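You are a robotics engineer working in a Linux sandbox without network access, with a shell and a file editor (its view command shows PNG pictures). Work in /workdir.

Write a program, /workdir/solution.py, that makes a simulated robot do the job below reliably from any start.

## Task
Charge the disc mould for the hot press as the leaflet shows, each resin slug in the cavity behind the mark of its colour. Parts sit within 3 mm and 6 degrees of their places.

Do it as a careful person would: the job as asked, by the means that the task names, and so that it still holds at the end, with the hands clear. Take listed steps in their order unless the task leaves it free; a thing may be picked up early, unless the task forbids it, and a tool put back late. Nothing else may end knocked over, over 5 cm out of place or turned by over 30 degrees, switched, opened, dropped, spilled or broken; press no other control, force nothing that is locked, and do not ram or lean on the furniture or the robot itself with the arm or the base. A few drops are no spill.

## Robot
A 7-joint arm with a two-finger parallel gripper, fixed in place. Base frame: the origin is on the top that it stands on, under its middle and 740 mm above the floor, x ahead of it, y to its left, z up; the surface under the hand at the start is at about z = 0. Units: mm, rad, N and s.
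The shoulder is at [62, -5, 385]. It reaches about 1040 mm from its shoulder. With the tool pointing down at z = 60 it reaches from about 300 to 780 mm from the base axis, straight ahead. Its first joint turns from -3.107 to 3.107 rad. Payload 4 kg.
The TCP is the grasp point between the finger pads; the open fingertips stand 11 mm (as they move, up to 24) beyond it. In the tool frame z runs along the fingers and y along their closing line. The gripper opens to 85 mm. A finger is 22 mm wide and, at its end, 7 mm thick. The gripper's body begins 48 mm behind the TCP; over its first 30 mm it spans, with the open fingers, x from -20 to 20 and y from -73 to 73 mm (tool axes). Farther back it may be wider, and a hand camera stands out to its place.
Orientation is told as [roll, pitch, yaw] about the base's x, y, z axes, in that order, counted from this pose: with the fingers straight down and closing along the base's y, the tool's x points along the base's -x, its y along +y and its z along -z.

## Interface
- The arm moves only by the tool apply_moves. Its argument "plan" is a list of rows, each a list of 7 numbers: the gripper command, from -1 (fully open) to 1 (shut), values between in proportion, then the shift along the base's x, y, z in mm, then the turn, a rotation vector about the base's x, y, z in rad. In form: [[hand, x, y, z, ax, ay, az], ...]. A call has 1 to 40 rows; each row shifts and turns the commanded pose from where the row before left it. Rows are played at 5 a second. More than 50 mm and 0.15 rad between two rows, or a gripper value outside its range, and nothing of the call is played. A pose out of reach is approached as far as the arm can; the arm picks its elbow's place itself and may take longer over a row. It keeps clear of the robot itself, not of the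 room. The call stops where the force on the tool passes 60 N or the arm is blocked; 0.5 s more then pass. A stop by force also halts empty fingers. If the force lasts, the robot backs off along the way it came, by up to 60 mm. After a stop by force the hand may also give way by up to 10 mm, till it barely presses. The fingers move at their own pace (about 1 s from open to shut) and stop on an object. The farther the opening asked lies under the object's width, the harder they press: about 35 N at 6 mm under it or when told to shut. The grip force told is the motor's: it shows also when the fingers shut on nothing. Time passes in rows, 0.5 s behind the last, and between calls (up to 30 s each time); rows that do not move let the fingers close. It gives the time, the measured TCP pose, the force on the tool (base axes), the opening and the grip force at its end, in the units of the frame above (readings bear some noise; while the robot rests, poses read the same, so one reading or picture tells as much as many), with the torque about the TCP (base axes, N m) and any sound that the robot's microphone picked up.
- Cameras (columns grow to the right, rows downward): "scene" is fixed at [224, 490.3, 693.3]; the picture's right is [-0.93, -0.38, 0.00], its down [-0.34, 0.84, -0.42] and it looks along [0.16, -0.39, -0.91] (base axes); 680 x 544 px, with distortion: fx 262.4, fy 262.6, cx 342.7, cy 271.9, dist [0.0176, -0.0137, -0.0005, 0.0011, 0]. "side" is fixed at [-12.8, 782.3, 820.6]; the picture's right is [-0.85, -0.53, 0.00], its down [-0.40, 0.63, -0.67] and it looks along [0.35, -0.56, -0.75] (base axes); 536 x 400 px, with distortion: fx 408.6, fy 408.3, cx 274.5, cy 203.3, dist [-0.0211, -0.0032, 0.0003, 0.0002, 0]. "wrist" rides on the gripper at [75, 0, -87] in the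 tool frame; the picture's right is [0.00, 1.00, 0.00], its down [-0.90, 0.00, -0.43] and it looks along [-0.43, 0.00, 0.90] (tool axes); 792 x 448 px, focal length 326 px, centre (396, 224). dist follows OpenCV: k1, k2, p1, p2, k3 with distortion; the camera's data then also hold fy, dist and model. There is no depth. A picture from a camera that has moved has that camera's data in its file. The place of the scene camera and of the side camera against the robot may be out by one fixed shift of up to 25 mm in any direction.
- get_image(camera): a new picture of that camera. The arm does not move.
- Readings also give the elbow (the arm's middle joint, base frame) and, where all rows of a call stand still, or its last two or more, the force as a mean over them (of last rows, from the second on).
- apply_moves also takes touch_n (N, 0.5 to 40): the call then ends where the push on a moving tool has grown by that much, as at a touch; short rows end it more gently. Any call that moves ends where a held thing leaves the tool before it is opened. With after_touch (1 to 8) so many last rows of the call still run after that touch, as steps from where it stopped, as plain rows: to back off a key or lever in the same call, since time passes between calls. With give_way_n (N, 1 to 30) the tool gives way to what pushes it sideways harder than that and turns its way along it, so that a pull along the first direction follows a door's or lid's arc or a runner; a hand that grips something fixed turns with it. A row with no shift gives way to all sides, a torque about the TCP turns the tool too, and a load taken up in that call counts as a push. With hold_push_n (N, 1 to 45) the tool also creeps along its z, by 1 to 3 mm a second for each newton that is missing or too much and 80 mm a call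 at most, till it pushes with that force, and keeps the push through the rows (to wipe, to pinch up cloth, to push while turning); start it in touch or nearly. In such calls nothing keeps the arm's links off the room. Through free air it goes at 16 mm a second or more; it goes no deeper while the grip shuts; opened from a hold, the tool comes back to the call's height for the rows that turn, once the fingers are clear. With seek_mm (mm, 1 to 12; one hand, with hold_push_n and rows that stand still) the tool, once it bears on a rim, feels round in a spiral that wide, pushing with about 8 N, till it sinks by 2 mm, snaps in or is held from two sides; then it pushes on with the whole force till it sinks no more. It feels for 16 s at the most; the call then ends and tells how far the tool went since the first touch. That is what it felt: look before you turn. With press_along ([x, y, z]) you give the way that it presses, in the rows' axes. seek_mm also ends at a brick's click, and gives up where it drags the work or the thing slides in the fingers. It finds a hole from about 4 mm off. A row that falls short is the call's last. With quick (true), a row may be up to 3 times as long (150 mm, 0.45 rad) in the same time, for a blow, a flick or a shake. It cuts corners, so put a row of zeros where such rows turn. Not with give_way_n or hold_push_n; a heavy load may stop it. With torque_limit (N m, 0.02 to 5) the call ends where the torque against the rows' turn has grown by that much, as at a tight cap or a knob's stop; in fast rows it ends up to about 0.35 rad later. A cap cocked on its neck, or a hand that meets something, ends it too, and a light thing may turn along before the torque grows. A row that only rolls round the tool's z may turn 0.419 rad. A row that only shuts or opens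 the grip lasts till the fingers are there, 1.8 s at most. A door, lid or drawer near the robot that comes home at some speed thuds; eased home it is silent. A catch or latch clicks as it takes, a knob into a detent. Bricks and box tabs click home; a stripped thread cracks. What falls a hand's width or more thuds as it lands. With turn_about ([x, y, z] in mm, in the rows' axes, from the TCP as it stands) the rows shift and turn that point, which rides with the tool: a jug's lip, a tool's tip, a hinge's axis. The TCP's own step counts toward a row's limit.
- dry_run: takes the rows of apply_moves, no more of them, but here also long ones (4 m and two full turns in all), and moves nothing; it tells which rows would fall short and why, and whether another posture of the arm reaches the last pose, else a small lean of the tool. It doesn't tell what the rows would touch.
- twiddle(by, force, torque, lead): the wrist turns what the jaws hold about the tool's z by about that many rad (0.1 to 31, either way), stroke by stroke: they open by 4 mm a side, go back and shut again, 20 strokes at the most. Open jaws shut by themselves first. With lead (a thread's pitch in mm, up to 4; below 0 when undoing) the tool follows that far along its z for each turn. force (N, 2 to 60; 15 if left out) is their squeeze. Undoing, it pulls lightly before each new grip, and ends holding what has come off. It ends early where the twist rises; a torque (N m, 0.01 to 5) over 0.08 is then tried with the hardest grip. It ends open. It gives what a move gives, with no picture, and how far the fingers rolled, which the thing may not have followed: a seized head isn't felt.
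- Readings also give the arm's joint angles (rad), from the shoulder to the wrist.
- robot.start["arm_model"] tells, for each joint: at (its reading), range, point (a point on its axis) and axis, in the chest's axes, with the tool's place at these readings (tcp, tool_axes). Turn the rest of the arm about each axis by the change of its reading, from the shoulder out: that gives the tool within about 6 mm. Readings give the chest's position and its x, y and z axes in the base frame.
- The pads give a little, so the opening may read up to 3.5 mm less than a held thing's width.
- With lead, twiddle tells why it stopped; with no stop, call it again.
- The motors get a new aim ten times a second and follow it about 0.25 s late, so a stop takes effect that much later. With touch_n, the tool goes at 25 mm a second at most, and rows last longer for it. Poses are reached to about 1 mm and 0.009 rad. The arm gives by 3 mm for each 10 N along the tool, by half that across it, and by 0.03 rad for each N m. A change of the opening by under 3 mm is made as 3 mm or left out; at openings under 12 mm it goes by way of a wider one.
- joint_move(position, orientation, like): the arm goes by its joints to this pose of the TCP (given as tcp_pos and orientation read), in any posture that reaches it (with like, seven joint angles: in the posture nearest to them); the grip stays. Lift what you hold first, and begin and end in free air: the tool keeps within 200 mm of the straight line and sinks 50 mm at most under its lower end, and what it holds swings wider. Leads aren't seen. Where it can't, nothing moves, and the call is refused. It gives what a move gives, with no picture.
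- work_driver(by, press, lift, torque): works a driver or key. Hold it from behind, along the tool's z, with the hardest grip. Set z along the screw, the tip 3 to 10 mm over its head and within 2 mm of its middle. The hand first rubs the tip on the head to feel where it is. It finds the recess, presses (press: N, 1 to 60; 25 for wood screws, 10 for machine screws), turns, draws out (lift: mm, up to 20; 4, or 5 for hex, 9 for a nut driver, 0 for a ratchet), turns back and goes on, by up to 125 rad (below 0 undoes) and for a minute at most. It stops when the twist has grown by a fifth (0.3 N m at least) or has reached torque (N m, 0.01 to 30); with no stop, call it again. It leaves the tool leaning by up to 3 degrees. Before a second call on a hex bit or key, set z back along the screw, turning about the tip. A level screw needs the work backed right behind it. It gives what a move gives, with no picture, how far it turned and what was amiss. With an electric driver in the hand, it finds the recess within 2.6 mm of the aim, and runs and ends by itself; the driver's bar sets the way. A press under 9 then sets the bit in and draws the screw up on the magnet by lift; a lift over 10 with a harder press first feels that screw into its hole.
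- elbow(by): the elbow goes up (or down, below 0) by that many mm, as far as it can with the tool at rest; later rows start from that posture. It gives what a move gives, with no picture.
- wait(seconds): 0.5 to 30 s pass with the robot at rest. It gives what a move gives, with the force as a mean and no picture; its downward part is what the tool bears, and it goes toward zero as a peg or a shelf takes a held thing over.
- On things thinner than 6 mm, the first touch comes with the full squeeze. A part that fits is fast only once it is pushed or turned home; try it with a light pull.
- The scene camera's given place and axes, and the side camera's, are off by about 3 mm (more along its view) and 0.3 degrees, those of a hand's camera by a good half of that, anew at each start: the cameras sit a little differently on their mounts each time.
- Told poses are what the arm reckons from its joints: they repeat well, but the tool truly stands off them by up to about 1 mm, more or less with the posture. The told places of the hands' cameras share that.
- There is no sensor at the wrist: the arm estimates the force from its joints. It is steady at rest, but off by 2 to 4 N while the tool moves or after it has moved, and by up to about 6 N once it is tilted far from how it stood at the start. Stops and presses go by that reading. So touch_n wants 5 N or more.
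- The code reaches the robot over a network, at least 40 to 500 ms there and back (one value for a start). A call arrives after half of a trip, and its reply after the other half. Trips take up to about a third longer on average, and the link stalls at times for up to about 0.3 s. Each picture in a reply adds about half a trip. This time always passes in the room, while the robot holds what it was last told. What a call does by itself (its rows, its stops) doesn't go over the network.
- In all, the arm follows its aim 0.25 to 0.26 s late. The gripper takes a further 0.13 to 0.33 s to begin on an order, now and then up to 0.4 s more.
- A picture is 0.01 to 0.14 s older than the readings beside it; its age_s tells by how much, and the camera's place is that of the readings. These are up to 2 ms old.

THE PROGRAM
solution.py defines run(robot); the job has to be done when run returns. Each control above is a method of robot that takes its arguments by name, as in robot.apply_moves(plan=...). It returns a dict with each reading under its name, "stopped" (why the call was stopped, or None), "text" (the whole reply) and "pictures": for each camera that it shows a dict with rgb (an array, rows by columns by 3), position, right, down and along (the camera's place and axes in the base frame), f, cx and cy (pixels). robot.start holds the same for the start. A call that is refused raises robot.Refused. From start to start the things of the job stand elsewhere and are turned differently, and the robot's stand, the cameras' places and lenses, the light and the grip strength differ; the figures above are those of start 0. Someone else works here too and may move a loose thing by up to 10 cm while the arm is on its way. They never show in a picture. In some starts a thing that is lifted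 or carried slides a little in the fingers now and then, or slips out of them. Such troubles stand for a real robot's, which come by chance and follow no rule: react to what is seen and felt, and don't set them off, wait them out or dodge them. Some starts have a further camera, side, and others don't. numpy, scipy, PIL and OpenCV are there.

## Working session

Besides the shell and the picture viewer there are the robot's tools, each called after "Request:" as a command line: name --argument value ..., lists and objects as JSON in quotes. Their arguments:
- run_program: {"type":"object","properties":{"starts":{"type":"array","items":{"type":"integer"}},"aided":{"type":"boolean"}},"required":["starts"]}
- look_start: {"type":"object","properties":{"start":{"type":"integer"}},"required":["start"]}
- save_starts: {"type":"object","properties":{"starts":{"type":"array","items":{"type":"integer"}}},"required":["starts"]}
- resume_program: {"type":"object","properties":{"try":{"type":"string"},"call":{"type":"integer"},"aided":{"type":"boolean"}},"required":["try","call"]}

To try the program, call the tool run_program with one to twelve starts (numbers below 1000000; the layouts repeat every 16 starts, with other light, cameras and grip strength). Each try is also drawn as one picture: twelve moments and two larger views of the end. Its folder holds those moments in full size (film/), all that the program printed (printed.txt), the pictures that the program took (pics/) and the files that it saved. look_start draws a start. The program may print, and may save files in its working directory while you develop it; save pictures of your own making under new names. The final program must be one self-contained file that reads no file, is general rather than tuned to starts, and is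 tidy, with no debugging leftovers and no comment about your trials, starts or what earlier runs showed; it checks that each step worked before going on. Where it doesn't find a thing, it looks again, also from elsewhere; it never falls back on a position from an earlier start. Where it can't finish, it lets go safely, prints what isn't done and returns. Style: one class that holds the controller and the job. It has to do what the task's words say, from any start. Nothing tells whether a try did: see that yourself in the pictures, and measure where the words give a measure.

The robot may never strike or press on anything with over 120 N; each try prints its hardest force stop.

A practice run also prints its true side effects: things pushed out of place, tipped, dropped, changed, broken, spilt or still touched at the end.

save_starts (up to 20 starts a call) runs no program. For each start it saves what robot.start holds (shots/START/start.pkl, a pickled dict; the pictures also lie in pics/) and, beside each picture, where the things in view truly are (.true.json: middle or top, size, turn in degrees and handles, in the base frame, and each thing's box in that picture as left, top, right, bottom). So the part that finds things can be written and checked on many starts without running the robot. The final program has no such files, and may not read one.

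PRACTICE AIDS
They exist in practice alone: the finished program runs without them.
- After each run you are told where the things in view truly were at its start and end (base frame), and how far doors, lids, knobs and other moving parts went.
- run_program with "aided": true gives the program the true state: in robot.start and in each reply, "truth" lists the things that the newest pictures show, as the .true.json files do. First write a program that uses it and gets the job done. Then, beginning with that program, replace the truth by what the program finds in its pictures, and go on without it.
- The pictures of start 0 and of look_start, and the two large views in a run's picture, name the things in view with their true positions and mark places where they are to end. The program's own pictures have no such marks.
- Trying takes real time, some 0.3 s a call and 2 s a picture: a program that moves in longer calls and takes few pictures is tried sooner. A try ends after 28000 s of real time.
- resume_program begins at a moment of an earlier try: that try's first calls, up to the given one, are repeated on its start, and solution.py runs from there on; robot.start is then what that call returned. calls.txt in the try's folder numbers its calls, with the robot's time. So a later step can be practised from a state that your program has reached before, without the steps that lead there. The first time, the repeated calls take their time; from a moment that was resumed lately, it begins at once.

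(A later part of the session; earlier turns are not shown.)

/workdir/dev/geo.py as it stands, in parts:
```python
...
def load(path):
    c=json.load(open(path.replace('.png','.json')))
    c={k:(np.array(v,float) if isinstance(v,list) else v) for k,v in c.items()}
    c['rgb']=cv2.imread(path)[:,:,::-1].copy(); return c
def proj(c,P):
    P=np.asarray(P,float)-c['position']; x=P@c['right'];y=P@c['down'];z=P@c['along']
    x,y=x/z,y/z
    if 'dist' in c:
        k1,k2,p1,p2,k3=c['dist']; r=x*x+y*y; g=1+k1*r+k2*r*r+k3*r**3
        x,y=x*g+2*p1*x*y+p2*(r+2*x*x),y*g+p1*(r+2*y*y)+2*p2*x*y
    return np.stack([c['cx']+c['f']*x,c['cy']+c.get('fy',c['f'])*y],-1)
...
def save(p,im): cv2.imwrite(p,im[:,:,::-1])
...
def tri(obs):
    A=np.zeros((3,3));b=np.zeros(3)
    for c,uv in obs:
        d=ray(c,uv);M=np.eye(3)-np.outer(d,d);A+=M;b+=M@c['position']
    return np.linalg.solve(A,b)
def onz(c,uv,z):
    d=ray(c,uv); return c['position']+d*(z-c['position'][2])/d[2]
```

Request:
run_program --starts '[24,25,26,27,28,29,30,31]' --aided true

```text
start 24: the program ran to its end; ended at 52 s after 36 calls; force stops 0; side effects: none; picture: runs/008_start24/film.png
truly, at the start (base frame, mm): mould bolster middle [280.0, 200.0, 46.0], turned -90.0 degrees; brass liner plate middle [186.0, -70.0, 21.0], turned -96.0 degrees; cavity block middle [272.0, -79.0, 33.0], turned -96.0 degrees; pressure plate middle [359.0, -88.0, 25.0], turned -96.0 degrees; yellow resin slug middle [259.0, 447.0, 16.0], turned -90.0 degrees; mould punch middle [354.0, 630.0, 15.0], turned 36.0 degrees; black resin slug middle [260.0, 630.0, 8.0], turned 151.0 degrees; mould punch middle [331.0, 513.0, 23.0], turned -90.0 degrees; green resin slug middle [259.0, 381.0, 16.0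], turned -90.0 degrees; mould punch middle [331.0, 447.0, 23.0], turned -90.0 degrees; blue resin slug middle [249.0, 505.0, 16.0], turned -123.0 degrees; mould punch middle [511.0, 512.0, 15.0], turned 19.0 degrees; charge board middle [295.0, 480.0, 4.0], turned -90.0 degrees
truly, at the end (base frame, mm): mould bolster middle [280.0, 200.0, 46.0], turned -90.0 degrees; brass liner plate middle [186.0, -70.0, 21.0], turned -96.0 degrees; cavity block middle [272.0, -79.0, 33.0], turned -96.0 degrees; pressure plate middle [359.0, -88.0, 25.0], turned -96.0 degrees; yellow resin slug middle [259.0, 447.0, 16.0], turned -90.0 degrees; mould punch middle [354.0, 630.0, 15.0], turned 36.0 degrees; black resin slug middle [324.0, 692.0, 8.0], turned 153.0 degrees; mould punch middle [331.0, 513.0, 23.0], turned -90.0 degrees; green resin slug middle [259.0, 381.0, 16.0], turned -90.0 degrees; mould punch middle [331.0, 447.0, 23.0], turned -90.0 degrees; blue resin slug middle [249.0, 505.0, 16.0], turned -123.0 degrees; mould punch middle [511.0, 512.0, 15.0], turned 19.0 degrees; charge board middle [295.0, 480.0, 4.0], turned -90.0 degrees; disc mould leaflet middle [526.0, 165.0, 133.0], turned -91.0 degrees

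start 25: the program ran to its end; ended at 53 s after 36 calls; force stops 0; side effects: none; picture: runs/008_start25/film.png
truly, at the start (base frame, mm): mould bolster middle [280.0, 100.0, 46.0], turned -90.0 degrees; brass liner plate middle [184.0, -210.0, 21.0], turned -89.0 degrees; cavity block middle [271.0, -208.0, 33.0], turned -89.0 degrees; pressure plate middle [358.0, -206.0, 25.0], turned -89.0 degrees; yellow resin slug middle [259.0, 347.0, 16.0], turned -90.0 degrees; mould punch middle [331.0, 479.0, 23.0], turned -90.0 degrees; black resin slug middle [264.0, 516.0, 14.0], turned -113.0 degrees; mould punch middle [331.0, 413.0, 23.0], turned -90.0 degrees; green resin slug middle [259.0, 281.0, 16.0], turned -90.0 degrees; mould punch middle [331.0, 347.0, 23.0], turned -90.0 degrees; blue resin slug middle [259.0, 413.0, 16.0], turned -90.0 degrees; mould punch middle [454.0, 363.0, 15.0], turned 5.0 degrees; charge board middle [295.0, 380.0, 4.0], turned -90.0 degrees; disc mould leaflet middle [508.0, 76.0, 133.0], turned -89.0 degrees
truly, at the end (base frame, mm): mould bolster middle [280.0, 100.0, 46.0], turned -90.0 degrees; brass liner plate middle [184.0, -210.0, 21.0], turned -89.0 degrees; cavity block middle [271.0, -208.0, 33.0], turned -89.0 degrees; pressure plate middle [358.0, -206.0, 25.0], turned -89.0 degrees; yellow resin slug middle [259.0, 347.0, 16.0], turned -90.0 degrees; mould punch middle [331.0, 479.0, 23.0], turned -90.0 degrees; black resin slug middle [269.0, 598.0, 8.0], turned -116.0 degrees; mould punch middle [331.0, 413.0, 23.0], turned -90.0 degrees; green resin slug middle [259.0, 281.0, 16.0], turned -90.0 degrees; mould punch middle [331.0, 347.0, 23.0], turned -90.0 degrees; blue resin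 slug middle [259.0, 413.0, 16.0], turned -90.0 degrees; mould punch middle [454.0, 363.0, 15.0], turned 5.0 degrees; charge board middle [295.0, 380.0, 4.0], turned -90.0 degrees; disc mould leaflet middle [508.0, 76.0, 133.0], turned -89.0 degrees

start 26: the program ran to its end; ended at 53 s after 36 calls; force stops 0; side effects: none; picture: runs/008_start26/film.png
truly, at the start (base frame, mm): mould bolster middle [280.0, 200.0, 46.0], turned -90.0 degrees; brass liner plate middle [200.0, -62.0, 21.0], turned -88.0 degrees; cavity block middle [287.0, -58.0, 33.0], turned -88.0 degrees; pressure plate middle [374.0, -55.0, 25.0], turned -88.0 degrees; yellow resin slug middle [259.0, 447.0, 16.0], turned -90.0 degrees; mould punch middle [365.0, 629.0, 15.0], turned -126.0 degrees; black resin slug middle [261.0, 618.0, 13.0], turned 127.0 degrees; mould punch middle [352.0, 500.0, 23.0], turned -146.0 degrees; green resin slug middle [259.0, 381.0, 16.0], turned -90.0 degrees; mould punch middle [331.0, 447.0, 23.0], turned -90.0 degrees; blue resin slug middle [261.0, 526.0, 16.0], turned 77.0 degrees; mould punch middle [331.0, 381.0, 23.0], turned -90.0 degrees; charge board middle [295.0, 480.0, 4.0], turned -90.0 degrees
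truly, at the end (base frame, mm): mould bolster middle [280.0, 200.0, 46.0], turned -90.0 degrees; brass liner plate middle [200.0, -62.0, 21.0], turned -88.0 degrees; cavity block middle [287.0, -58.0, 33.0], turned -88.0 degrees; pressure plate middle [374.0, -55.0, 25.0], turned -88.0 degrees; yellow resin slug middle [259.0, 447.0, 16.0], turned -90.0 degrees; mould punch middle [365.0, 629.0, 15.0], turned -126.0 degrees; black resin slug middle [261.0, 618.0, 13.0], turned 127.0 degrees; mould punch middle [352.0, 500.0, 23.0], turned -146.0 degrees; green resin slug middle [259.0, 381.0, 16.0], turned -90.0 degrees; mould punch middle [331.0, 447.0, 23.0], turned -90.0 degrees; blue resin slug middle [261.0, 526.0, 16.0], turned 77.0 degrees; mould punch middle [331.0, 381.0, 23.0], turned -90.0 degrees; charge board middle [295.0, 480.0, 4.0], turned -90.0 degrees; disc mould leaflet middle [531.0, 180.0, 133.0], turned -91.0 degrees

start 27: the program ran to its end; ended at 61 s after 36 calls; force stops 0; side effects: none; picture: runs/008_start27/film.png
truly, at the start (base frame, mm): mould bolster middle [330.0, 50.0, 46.0], turned -90.0 degrees; brass liner plate middle [232.0, -227.0, 21.0], turned -80.0 degrees; cavity block middle [318.0, -212.0, 33.0], turned -80.0 degrees; pressure plate middle [404.0, -197.0, 25.0], turned -80.0 degrees; yellow resin slug middle [309.0, 297.0, 16.0], turned -90.0 degrees; mould punch middle [406.0, 446.0, 23.0], turned 144.0 degrees; black resin slug middle [307.0, 456.0, 16.0], turned 129.0 degrees; mould punch middle [381.0, 363.0, 23.0], turned -90.0 degrees; green resin slug middle [309.0, 231.0, 16.0], turned -90.0 degrees; mould punch middle [381.0, 297.0, 23.0], turned -90.0 degrees; blue resin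 slug middle [317.0, 385.0, 16.0], turned -160.0 degrees; mould punch middle [208.0, 399.0, 15.0], turned -142.0 degrees; charge board middle [345.0, 330.0, 4.0], turned -90.0 degrees
truly, at the end (base frame, mm): mould bolster middle [330.0, 50.0, 46.0], turned -90.0 degrees; brass liner plate middle [232.0, -227.0, 21.0], turned -80.0 degrees; cavity block middle [318.0, -212.0, 33.0], turned -80.0 degrees; pressure plate middle [404.0, -197.0, 25.0], turned -80.0 degrees; yellow resin slug middle [309.0, 297.0, 16.0], turned -90.0 degrees; mould punch middle [406.0, 446.0, 23.0], turned 144.0 degrees; black resin slug middle [307.0, 456.0, 16.0], turned 129.0 degrees; mould punch middle [381.0, 363.0, 23.0], turned -90.0 degrees; green resin slug middle [309.0, 231.0, 16.0], turned -90.0 degrees; mould punch middle [381.0, 297.0, 23.0], turned -90.0 degrees; blue resin slug middle [317.0, 385.0, 16.0], turned -160.0 degrees; mould punch middle [208.0, 399.0, 15.0], turned -142.0 degrees; charge board middle [345.0, 330.0, 4.0], turned -90.0 degrees; disc mould leaflet middle [582.0, -4.0, 133.0], turned -91.0 degrees

start 28: the program ran to its end; ended at 59 s after 36 calls; force stops 0; side effects: none; picture: runs/008_start28/film.png
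truly, at the start (base frame, mm): mould bolster middle [280.0, 100.0, 46.0], turned -90.0 degrees; brass liner plate middle [171.0, -174.0, 21.0], turned -83.0 degrees; cavity block middle [258.0, -164.0, 33.0], turned -83.0 degrees; pressure plate middle [344.0, -153.0, 25.0], turned -83.0 degrees; yellow resin slug middle [259.0, 347.0, 16.0], turned -90.0 degrees; mould punch middle [320.0, 506.0, 23.0], turned 67.0 degrees; black resin slug middle [259.0, 479.0, 16.0], turned -90.0 degrees; mould punch middle [349.0, 408.0, 23.0], turned 86.0 degrees; green resin slug middle [259.0, 281.0, 16.0], turned -90.0 degrees; mould punch middle [331.0, 347.0, 23.0], turned -90.0 degrees; blue resin slug middle [259.0, 413.0, 16.0], turned -90.0 degrees; mould punch middle [261.0, 569.0, 15.0], turned -71.0 degrees; disc mould leaflet middle [527.0, 136.0, 133.0], turned -91.0 degrees
truly, at the end (base frame, mm): mould bolster middle [280.0, 100.0, 46.0], turned -90.0 degrees; brass liner plate middle [171.0, -174.0, 21.0], turned -83.0 degrees; cavity block middle [258.0, -164.0, 33.0], turned -83.0 degrees; pressure plate middle [344.0, -153.0, 25.0], turned -83.0 degrees; yellow resin slug middle [259.0, 347.0, 16.0], turned -90.0 degrees; mould punch middle [320.0, 506.0, 23.0], turned 67.0 degrees; black resin slug middle [259.0, 479.0, 16.0], turned -90.0 degrees; mould punch middle [349.0, 408.0, 23.0], turned 86.0 degrees; green resin slug middle [259.0, 281.0, 16.0], turned -90.0 degrees; mould punch middle [331.0, 347.0, 23.0], turned -90.0 degrees; blue resin slug middle [259.0, 413.0, 16.0], turned -90.0 degrees; mould punch middle [261.0, 569.0, 15.0], turned -71.0 degrees; charge board middle [295.0, 380.0, 4.0], turned -90.0 degrees; disc mould leaflet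 middle [527.0, 136.0, 133.0], turned -91.0 degrees

start 29: the program ran to its end; ended at 62 s after 36 calls; force stops 0; side effects: none; picture: runs/008_start29/film.png
truly, at the start (base frame, mm): mould bolster middle [330.0, 200.0, 46.0], turned -90.0 degrees; brass liner plate middle [241.0, -90.0, 21.0], turned -89.0 degrees; cavity block middle [328.0, -88.0, 33.0], turned -89.0 degrees; pressure plate middle [415.0, -86.0, 25.0], turned -89.0 degrees; yellow resin slug middle [309.0, 447.0, 16.0], turned -90.0 degrees; mould punch middle [406.0, 626.0, 19.0], turned 10.0 degrees; black resin slug middle [309.0, 579.0, 16.0], turned -90.0 degrees; mould punch middle [381.0, 513.0, 23.0], turned -90.0 degrees; green resin slug middle [309.0, 381.0, 16.0], turned -90.0 degrees; mould punch middle [381.0, 447.0, 23.0], turned -90.0 degrees; blue resin slug middle [309.0, 513.0, 16.0], turned -90.0 degrees; mould punch middle [202.0, 494.0, 15.0], turned 170.0 degrees; charge board middle [345.0, 480.0, 4.0], turned -90.0 degrees; disc mould leaflet middle [573.0, 211.0, 133.0], turned -91.0 degrees
truly, at the end (base frame, mm): mould bolster middle [330.0, 200.0, 46.0], turned -90.0 degrees; brass liner plate middle [241.0, -90.0, 21.0], turned -89.0 degrees; cavity block middle [328.0, -88.0, 33.0], turned -89.0 degrees; pressure plate middle [415.0, -86.0, 25.0], turned -89.0 degrees; yellow resin slug middle [309.0, 447.0, 16.0], turned -90.0 degrees; mould punch middle [406.0, 626.0, 19.0], turned 10.0 degrees; black resin slug middle [309.0, 579.0, 16.0], turned -90.0 degrees; mould punch middle [381.0, 513.0, 23.0], turned -90.0 degrees; green resin slug middle [309.0, 381.0, 16.0], turned -90.0 degrees; mould punch middle [381.0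, 447.0, 23.0], turned -90.0 degrees; blue resin slug middle [309.0, 513.0, 16.0], turned -90.0 degrees; mould punch middle [202.0, 494.0, 15.0], turned 170.0 degrees; charge board middle [345.0, 480.0, 4.0], turned -90.0 degrees

start 30: the program ran to its end; ended at 56 s after 36 calls; force stops 0; side effects: none; picture: runs/008_start30/film.png
truly, at the start (base frame, mm): mould bolster middle [330.0, 200.0, 46.0], turned -90.0 degrees; brass liner plate middle [239.0, -119.0, 21.0], turned -95.0 degrees; cavity block middle [326.0, -126.0, 33.0], turned -95.0 degrees; pressure plate middle [413.0, -133.0, 25.0], turned -95.0 degrees; yellow resin slug middle [309.0, 447.0, 16.0], turned -90.0 degrees; mould punch middle [396.0, 598.0, 23.0], turned 166.0 degrees; black resin slug middle [312.0, 604.0, 16.0], turned -154.0 degrees; mould punch middle [381.0, 513.0, 23.0], turned -90.0 degrees; green resin slug middle [309.0, 381.0, 16.0], turned -90.0 degrees; mould punch middle [381.0, 447.0, 23.0], turned -90.0 degrees; blue resin slug middle [309.0, 513.0, 16.0], turned -90.0 degrees; mould punch middle [381.0, 381.0, 23.0], turned -90.0 degrees; charge board middle [345.0, 480.0, 4.0], turned -90.0 degrees; disc mould leaflet middle [578.0, 161.0, 133.0], turned -91.0 degrees
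truly, at the end (base frame, mm): mould bolster middle [330.0, 200.0, 46.0], turned -90.0 degrees; brass liner plate middle [239.0, -119.0, 21.0], turned -95.0 degrees; cavity block middle [326.0, -126.0, 33.0], turned -95.0 degrees; pressure plate middle [413.0, -133.0, 25.0], turned -95.0 degrees; yellow resin slug middle [309.0, 447.0, 16.0], turned -90.0 degrees; mould punch middle [396.0, 598.0, 23.0], turned 166.0 degrees; black resin slug middle [312.0, 604.0, 16.0], turned -154.0 degrees; mould punch middle [381.0, 513.0, 23.0], turned -90.0 degrees; green resin slug middle [309.0, 381.0, 16.0], turned -90.0 degrees; mould punch middle [381.0, 447.0, 23.0], turned -90.0 degrees; blue resin slug middle [309.0, 513.0, 16.0], turned -90.0 degrees; mould punch middle [381.0, 381.0, 23.0], turned -90.0 degrees; charge board middle [345.0, 480.0, 4.0], turned -90.0 degrees

start 31: the program ran to its end; ended at 52 s after 36 calls; force stops 0; side effects: none; picture: runs/008_start31/film.png
truly, at the start (base frame, mm): mould bolster middle [330.0, 250.0, 46.0], turned -90.0 degrees; brass liner plate middle [228.0, 1.0, 21.0], turned -100.0 degrees; cavity block middle [314.0, -14.0, 33.0], turned -100.0 degrees; pressure plate middle [400.0, -29.0, 25.0], turned -100.0 degrees; yellow resin slug middle [309.0, 497.0, 16.0], turned -90.0 degrees; mould punch middle [394.0, 640.0, 23.0], turned -128.0 degrees; black resin slug middle [309.0, 629.0, 16.0], turned -90.0 degrees; mould punch middle [381.0, 563.0, 23.0], turned -90.0 degrees; green resin slug middle [309.0, 431.0, 16.0], turned -90.0 degrees; mould punch middle [381.0, 497.0, 23.0], turned -90.0 degrees; blue resin slug middle [309.0, 563.0, 16.0], turned -90.0 degrees; mould punch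 middle [381.0, 431.0, 23.0], turned -90.0 degrees; disc mould leaflet middle [564.0, 268.0, 133.0], turned -89.0 degrees; plate board middle [314.0, -14.0, 10.0], turned -100.0 degrees
truly, at the end (base frame, mm): mould bolster middle [330.0, 250.0, 46.0], turned -90.0 degrees; brass liner plate middle [228.0, 1.0, 21.0], turned -100.0 degrees; cavity block middle [314.0, -14.0, 33.0], turned -100.0 degrees; pressure plate middle [400.0, -29.0, 25.0], turned -100.0 degrees; yellow resin slug middle [309.0, 497.0, 16.0], turned -90.0 degrees; mould punch middle [394.0, 640.0, 23.0], turned -128.0 degrees; black resin slug middle [353.0, 602.0, 16.0], turned -92.0 degrees; mould punch middle [381.0, 563.0, 23.0], turned -90.0 degrees; green resin slug middle [309.0, 431.0, 16.0], turned -90.0 degrees; mould punch middle [381.0, 497.0, 23.0], turned -90.0 degrees; blue resin slug middle [309.0, 563.0, 16.0], turned -90.0 degrees; mould punch middle [381.0, 431.0, 23.0], turned -90.0 degrees; charge board middle [345.0, 530.0, 4.0], turned -90.0 degrees; disc mould leaflet middle [564.0, 268.0, 133.0], turned -89.0 degrees
```

```bash
cd /workdir; mkdir -p data; for d in runs/007_start* runs/008_start*; do cp $d/data.pkl data/${d##*start}.pkl; done; cd dev; python3 -c "
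from geo import *
d=pickle.load(open('../data/18.pkl','rb'))
v=[x['pic']['rgb'] for x in d['views'][:8]]
save('/tmp/a.png',np.vstack([np.hstack(v[i:i+2]) for i in (0,2,4,6)]))
tiles=[]
for s in range(16,32):
    d=pickle.load(open(f'../data/{s}.pkl','rb'))
    for x in d['views'][8::2]:
        u=proj(x['pic'],x['tag'][2]).astype(int); tiles.append(cv2.resize(x['pic']['rgb'][u[1]-50:u[1]+50,u[0]-50:u[0]+50],(180,180),interpolation=cv2.INTER_CUBIC))
save('/tmp/b.png',np.vstack([np.hstack(tiles[i:i+9]) for i in range(0,45,9)]))
"
```

```text
(no output)
```

View /tmp/a.png

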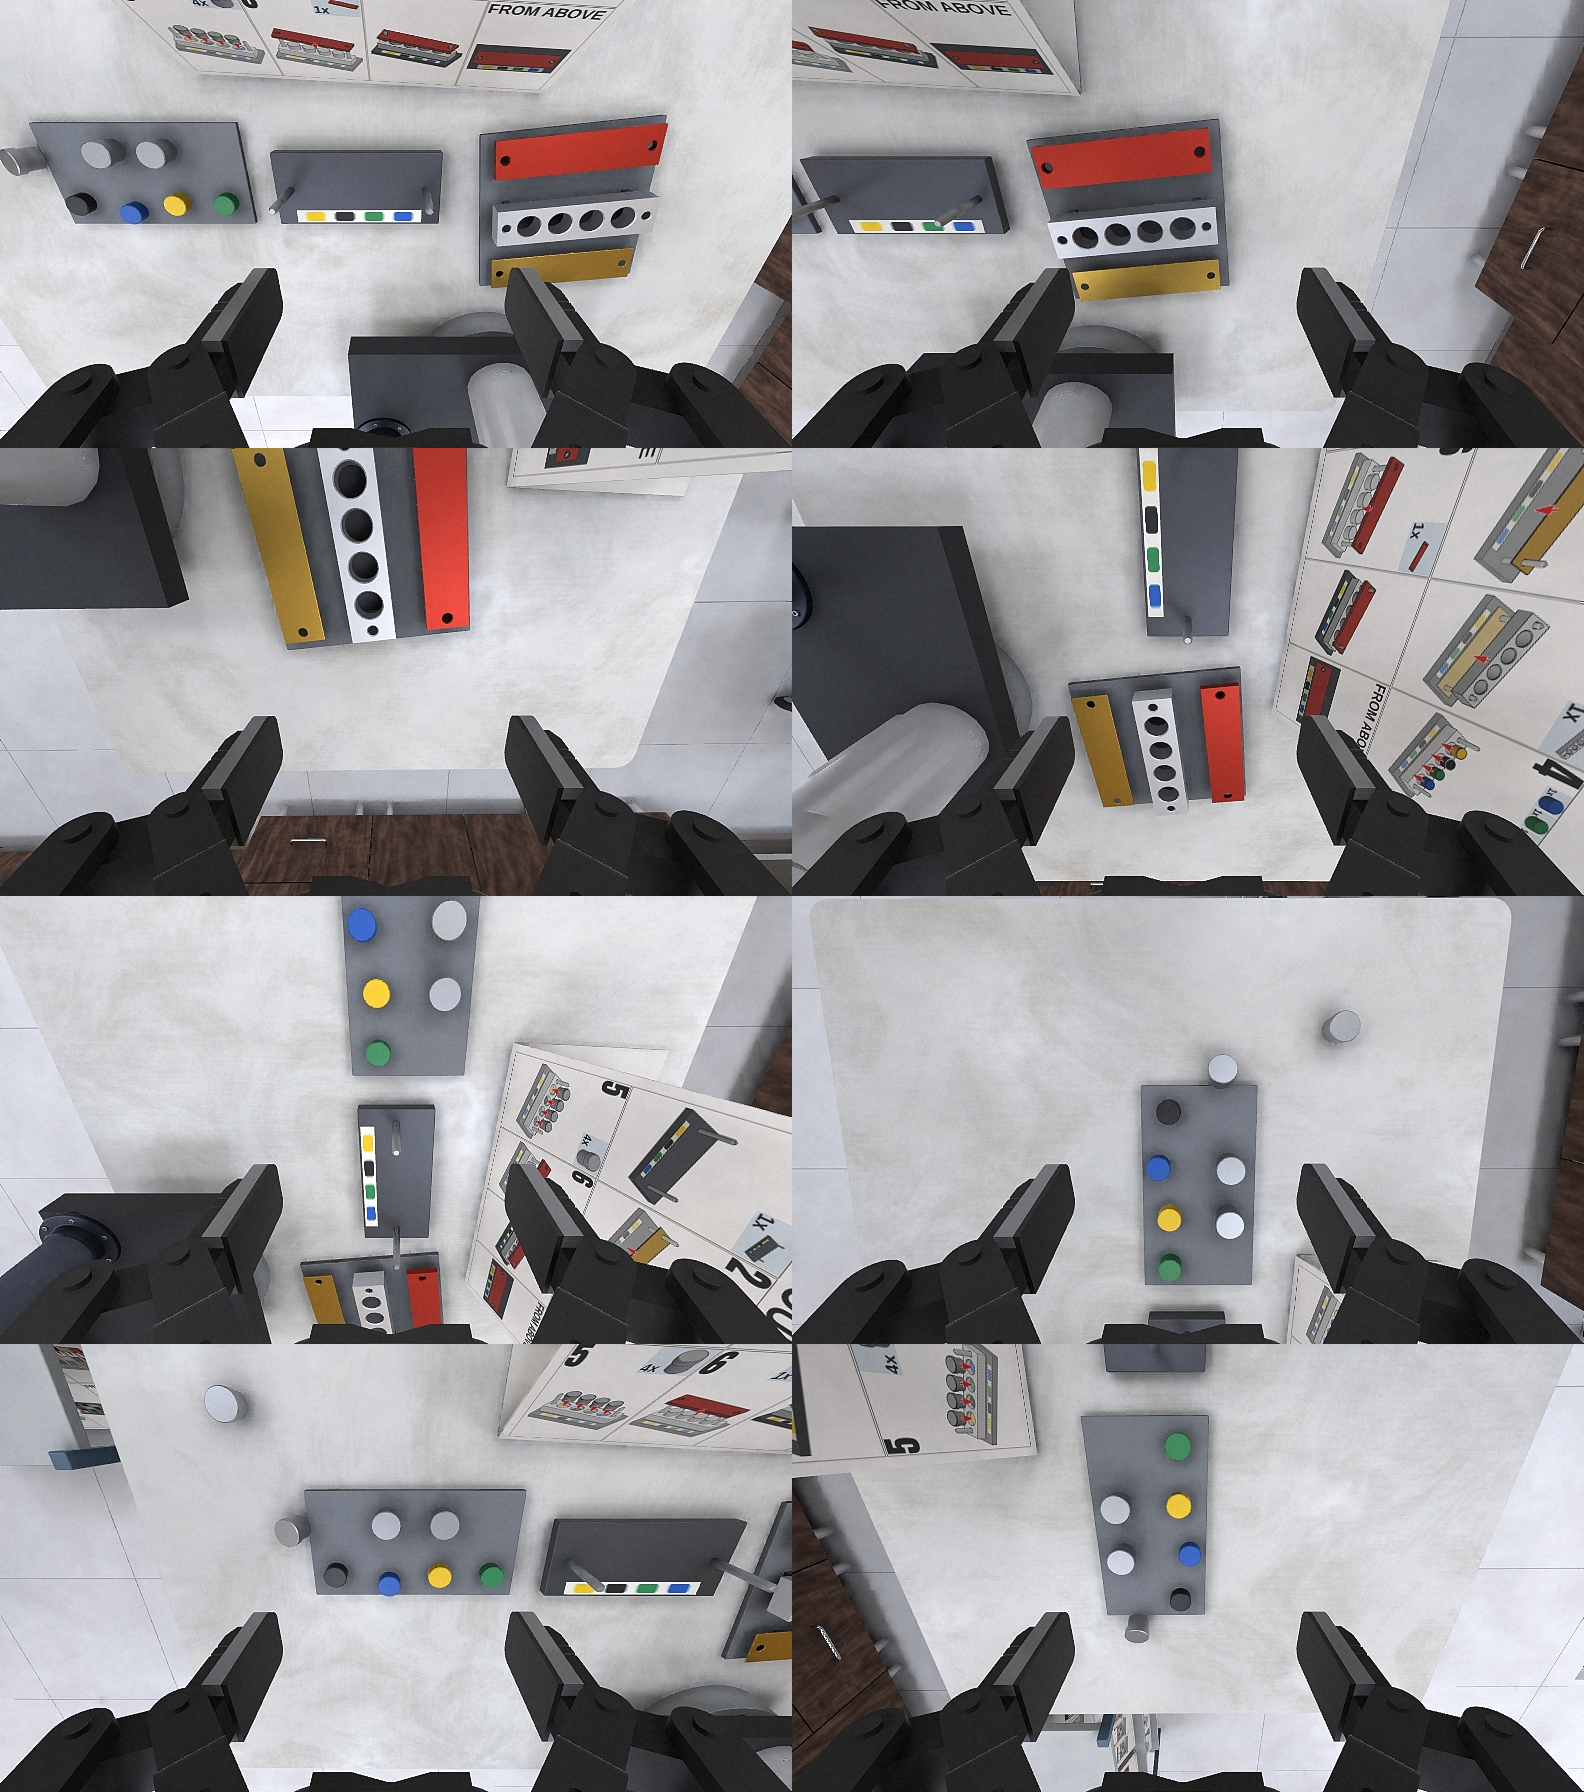

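View /tmp/b.png

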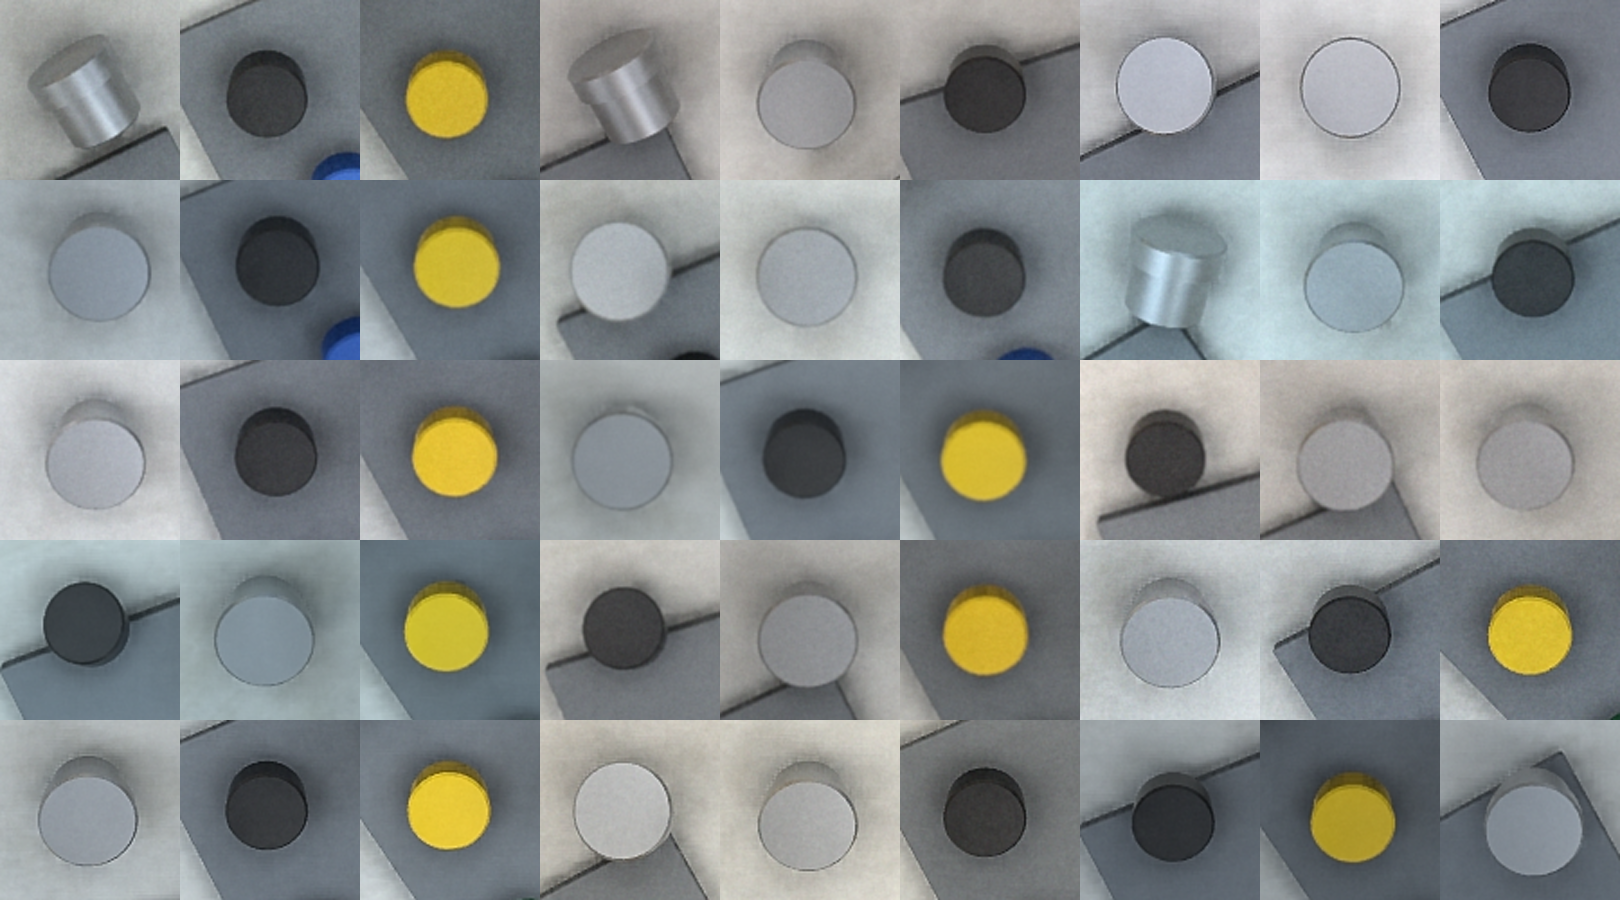

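```bash
cd /workdir/dev; python3 -c "
from geo import *
cs={n:load(f'../runs/003_start0/pics/{n}_wrist.png') for n in ('005','007','010','014')}
f=lambda x,y:(791-x%792,447-y%448)
print('TL',tri([(cs['007'],f(256,474)),(cs['005'],f(950,54))]))
print('TR',tri([(cs['010'],f(1341,475)),(cs['005'],f(1424,55))]))
print('BL',tri([(cs['007'],f(257,872)),(cs['014'],f(242,1225)),(cs['005'],f(953,391))]))
print('BR',tri([(cs['010'],f(1336,880)),(cs['005'],f(1423,396))]))
print('grid mid',tri([(cs['007'],f(536,690)),(cs['010'],f(1057,692)),(cs['005'],f(1189,239)),(cs['014'],f(547,1021))]))
print('grid top',tri([(cs['007'],f(402,515)),(cs['010'],f(922,515)),(cs['005'],f(1075,90))]))
print('grid bot',tri([(cs['007'],f(535,866)),(cs['010'],f(1056,868)),(cs['005'],f(1188,386)),(cs['014'],f(545,1216))]))
print('grid 1',tri([(cs['007'],f(401,690)),(cs['010'],f(922,691)),(cs['005'],f(1075,239)),(cs['014'],f(400,1021))]))
print('grid 0',tri([(cs['007'],f(268,689)),(cs['005'],f(962,238)),(cs['014'],f(252,1020))]))
d=pickle.load(open('../data/18.pkl','rb')); v=[x['pic'] for x in d['views']]
print('table',onz(v[5],(18,5),0),onz(v[5],(718,5),0),onz(v[2],(120,320),0),onz(v[2],(635,318),0))
for s in range(16,32):
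    d=pickle.load(open(f'../data/{s}.pkl','rb')); print(s,[t['centre'][:2]+[t['yaw']] for t in d['truth'] if 'leaf' in t['name'] or 'bolster' in t['name']],end=' ')
"
```

```text
TL [609.15334921 394.15398436 265.29182087]
TR [616.87125203 -25.15079136 264.59061181]
BL [463.52647852 395.3507618    5.75137435]
BR [ 4.63828870e+02 -2.43137614e+01 -1.64292517e-01]
grid mid [531.87669574 186.2440845  124.68022306]
grid top [596.93353704 285.98841131 238.10052708]
grid bot [466.53084132 186.99216662   9.84190849]
grid 1 [531.96120653 286.85844808 124.70535928]
grid 0 [530.16901876 385.95793804 126.20618128]
table [-93.50237185 814.67201518   0.        ] [691.69874548 816.33200013   0.        ] [-105.05988756 -409.8118499     0.        ] [ 704.82412176 -412.64913955    0.        ]
16 [[330.0, 200.0, -90.0], [563.0, 186.0, -90.0]] 17 [[280.0, 200.0, -90.0], [530.0, 231.0, -91.0]] 18 [[330.0, 200.0, -90.0], [556.0, 176.0, -93.0]] 19 [[330.0, 250.0, -90.0], [570.0, 280.0, -87.0]] 20 [[330.0, 150.0, -90.0], [542.0, 111.0, -89.0]] 21 [[330.0, 150.0, -90.0], [575.0, 139.0, -90.0]] 22 [[280.0, 200.0, -90.0], [525.0, 175.0, -91.0]] 23 [[280.0, 200.0, -90.0], [496.0, 243.0, -93.0]] 24 [[280.0, 200.0, -90.0], [526.0, 165.0, -91.0]] 25 [[280.0, 100.0, -90.0], [508.0, 76.0, -89.0]] 26 [[280.0, 200.0, -90.0], [531.0, 180.0, -91.0]] 27 [[330.0, 50.0, -90.0], [582.0, -4.0, -91.0]] 28 [[280.0, 100.0, -90.0], [527.0, 136.0, -91.0]] 29 [[330.0, 200.0, -90.0], [573.0, 211.0, -91.0]] 30 [[330.0, 200.0, -90.0], [578.0, 161.0, -91.0]] 31 [[330.0, 250.0, -90.0], [564.0, 268.0, -89.0]] 
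```

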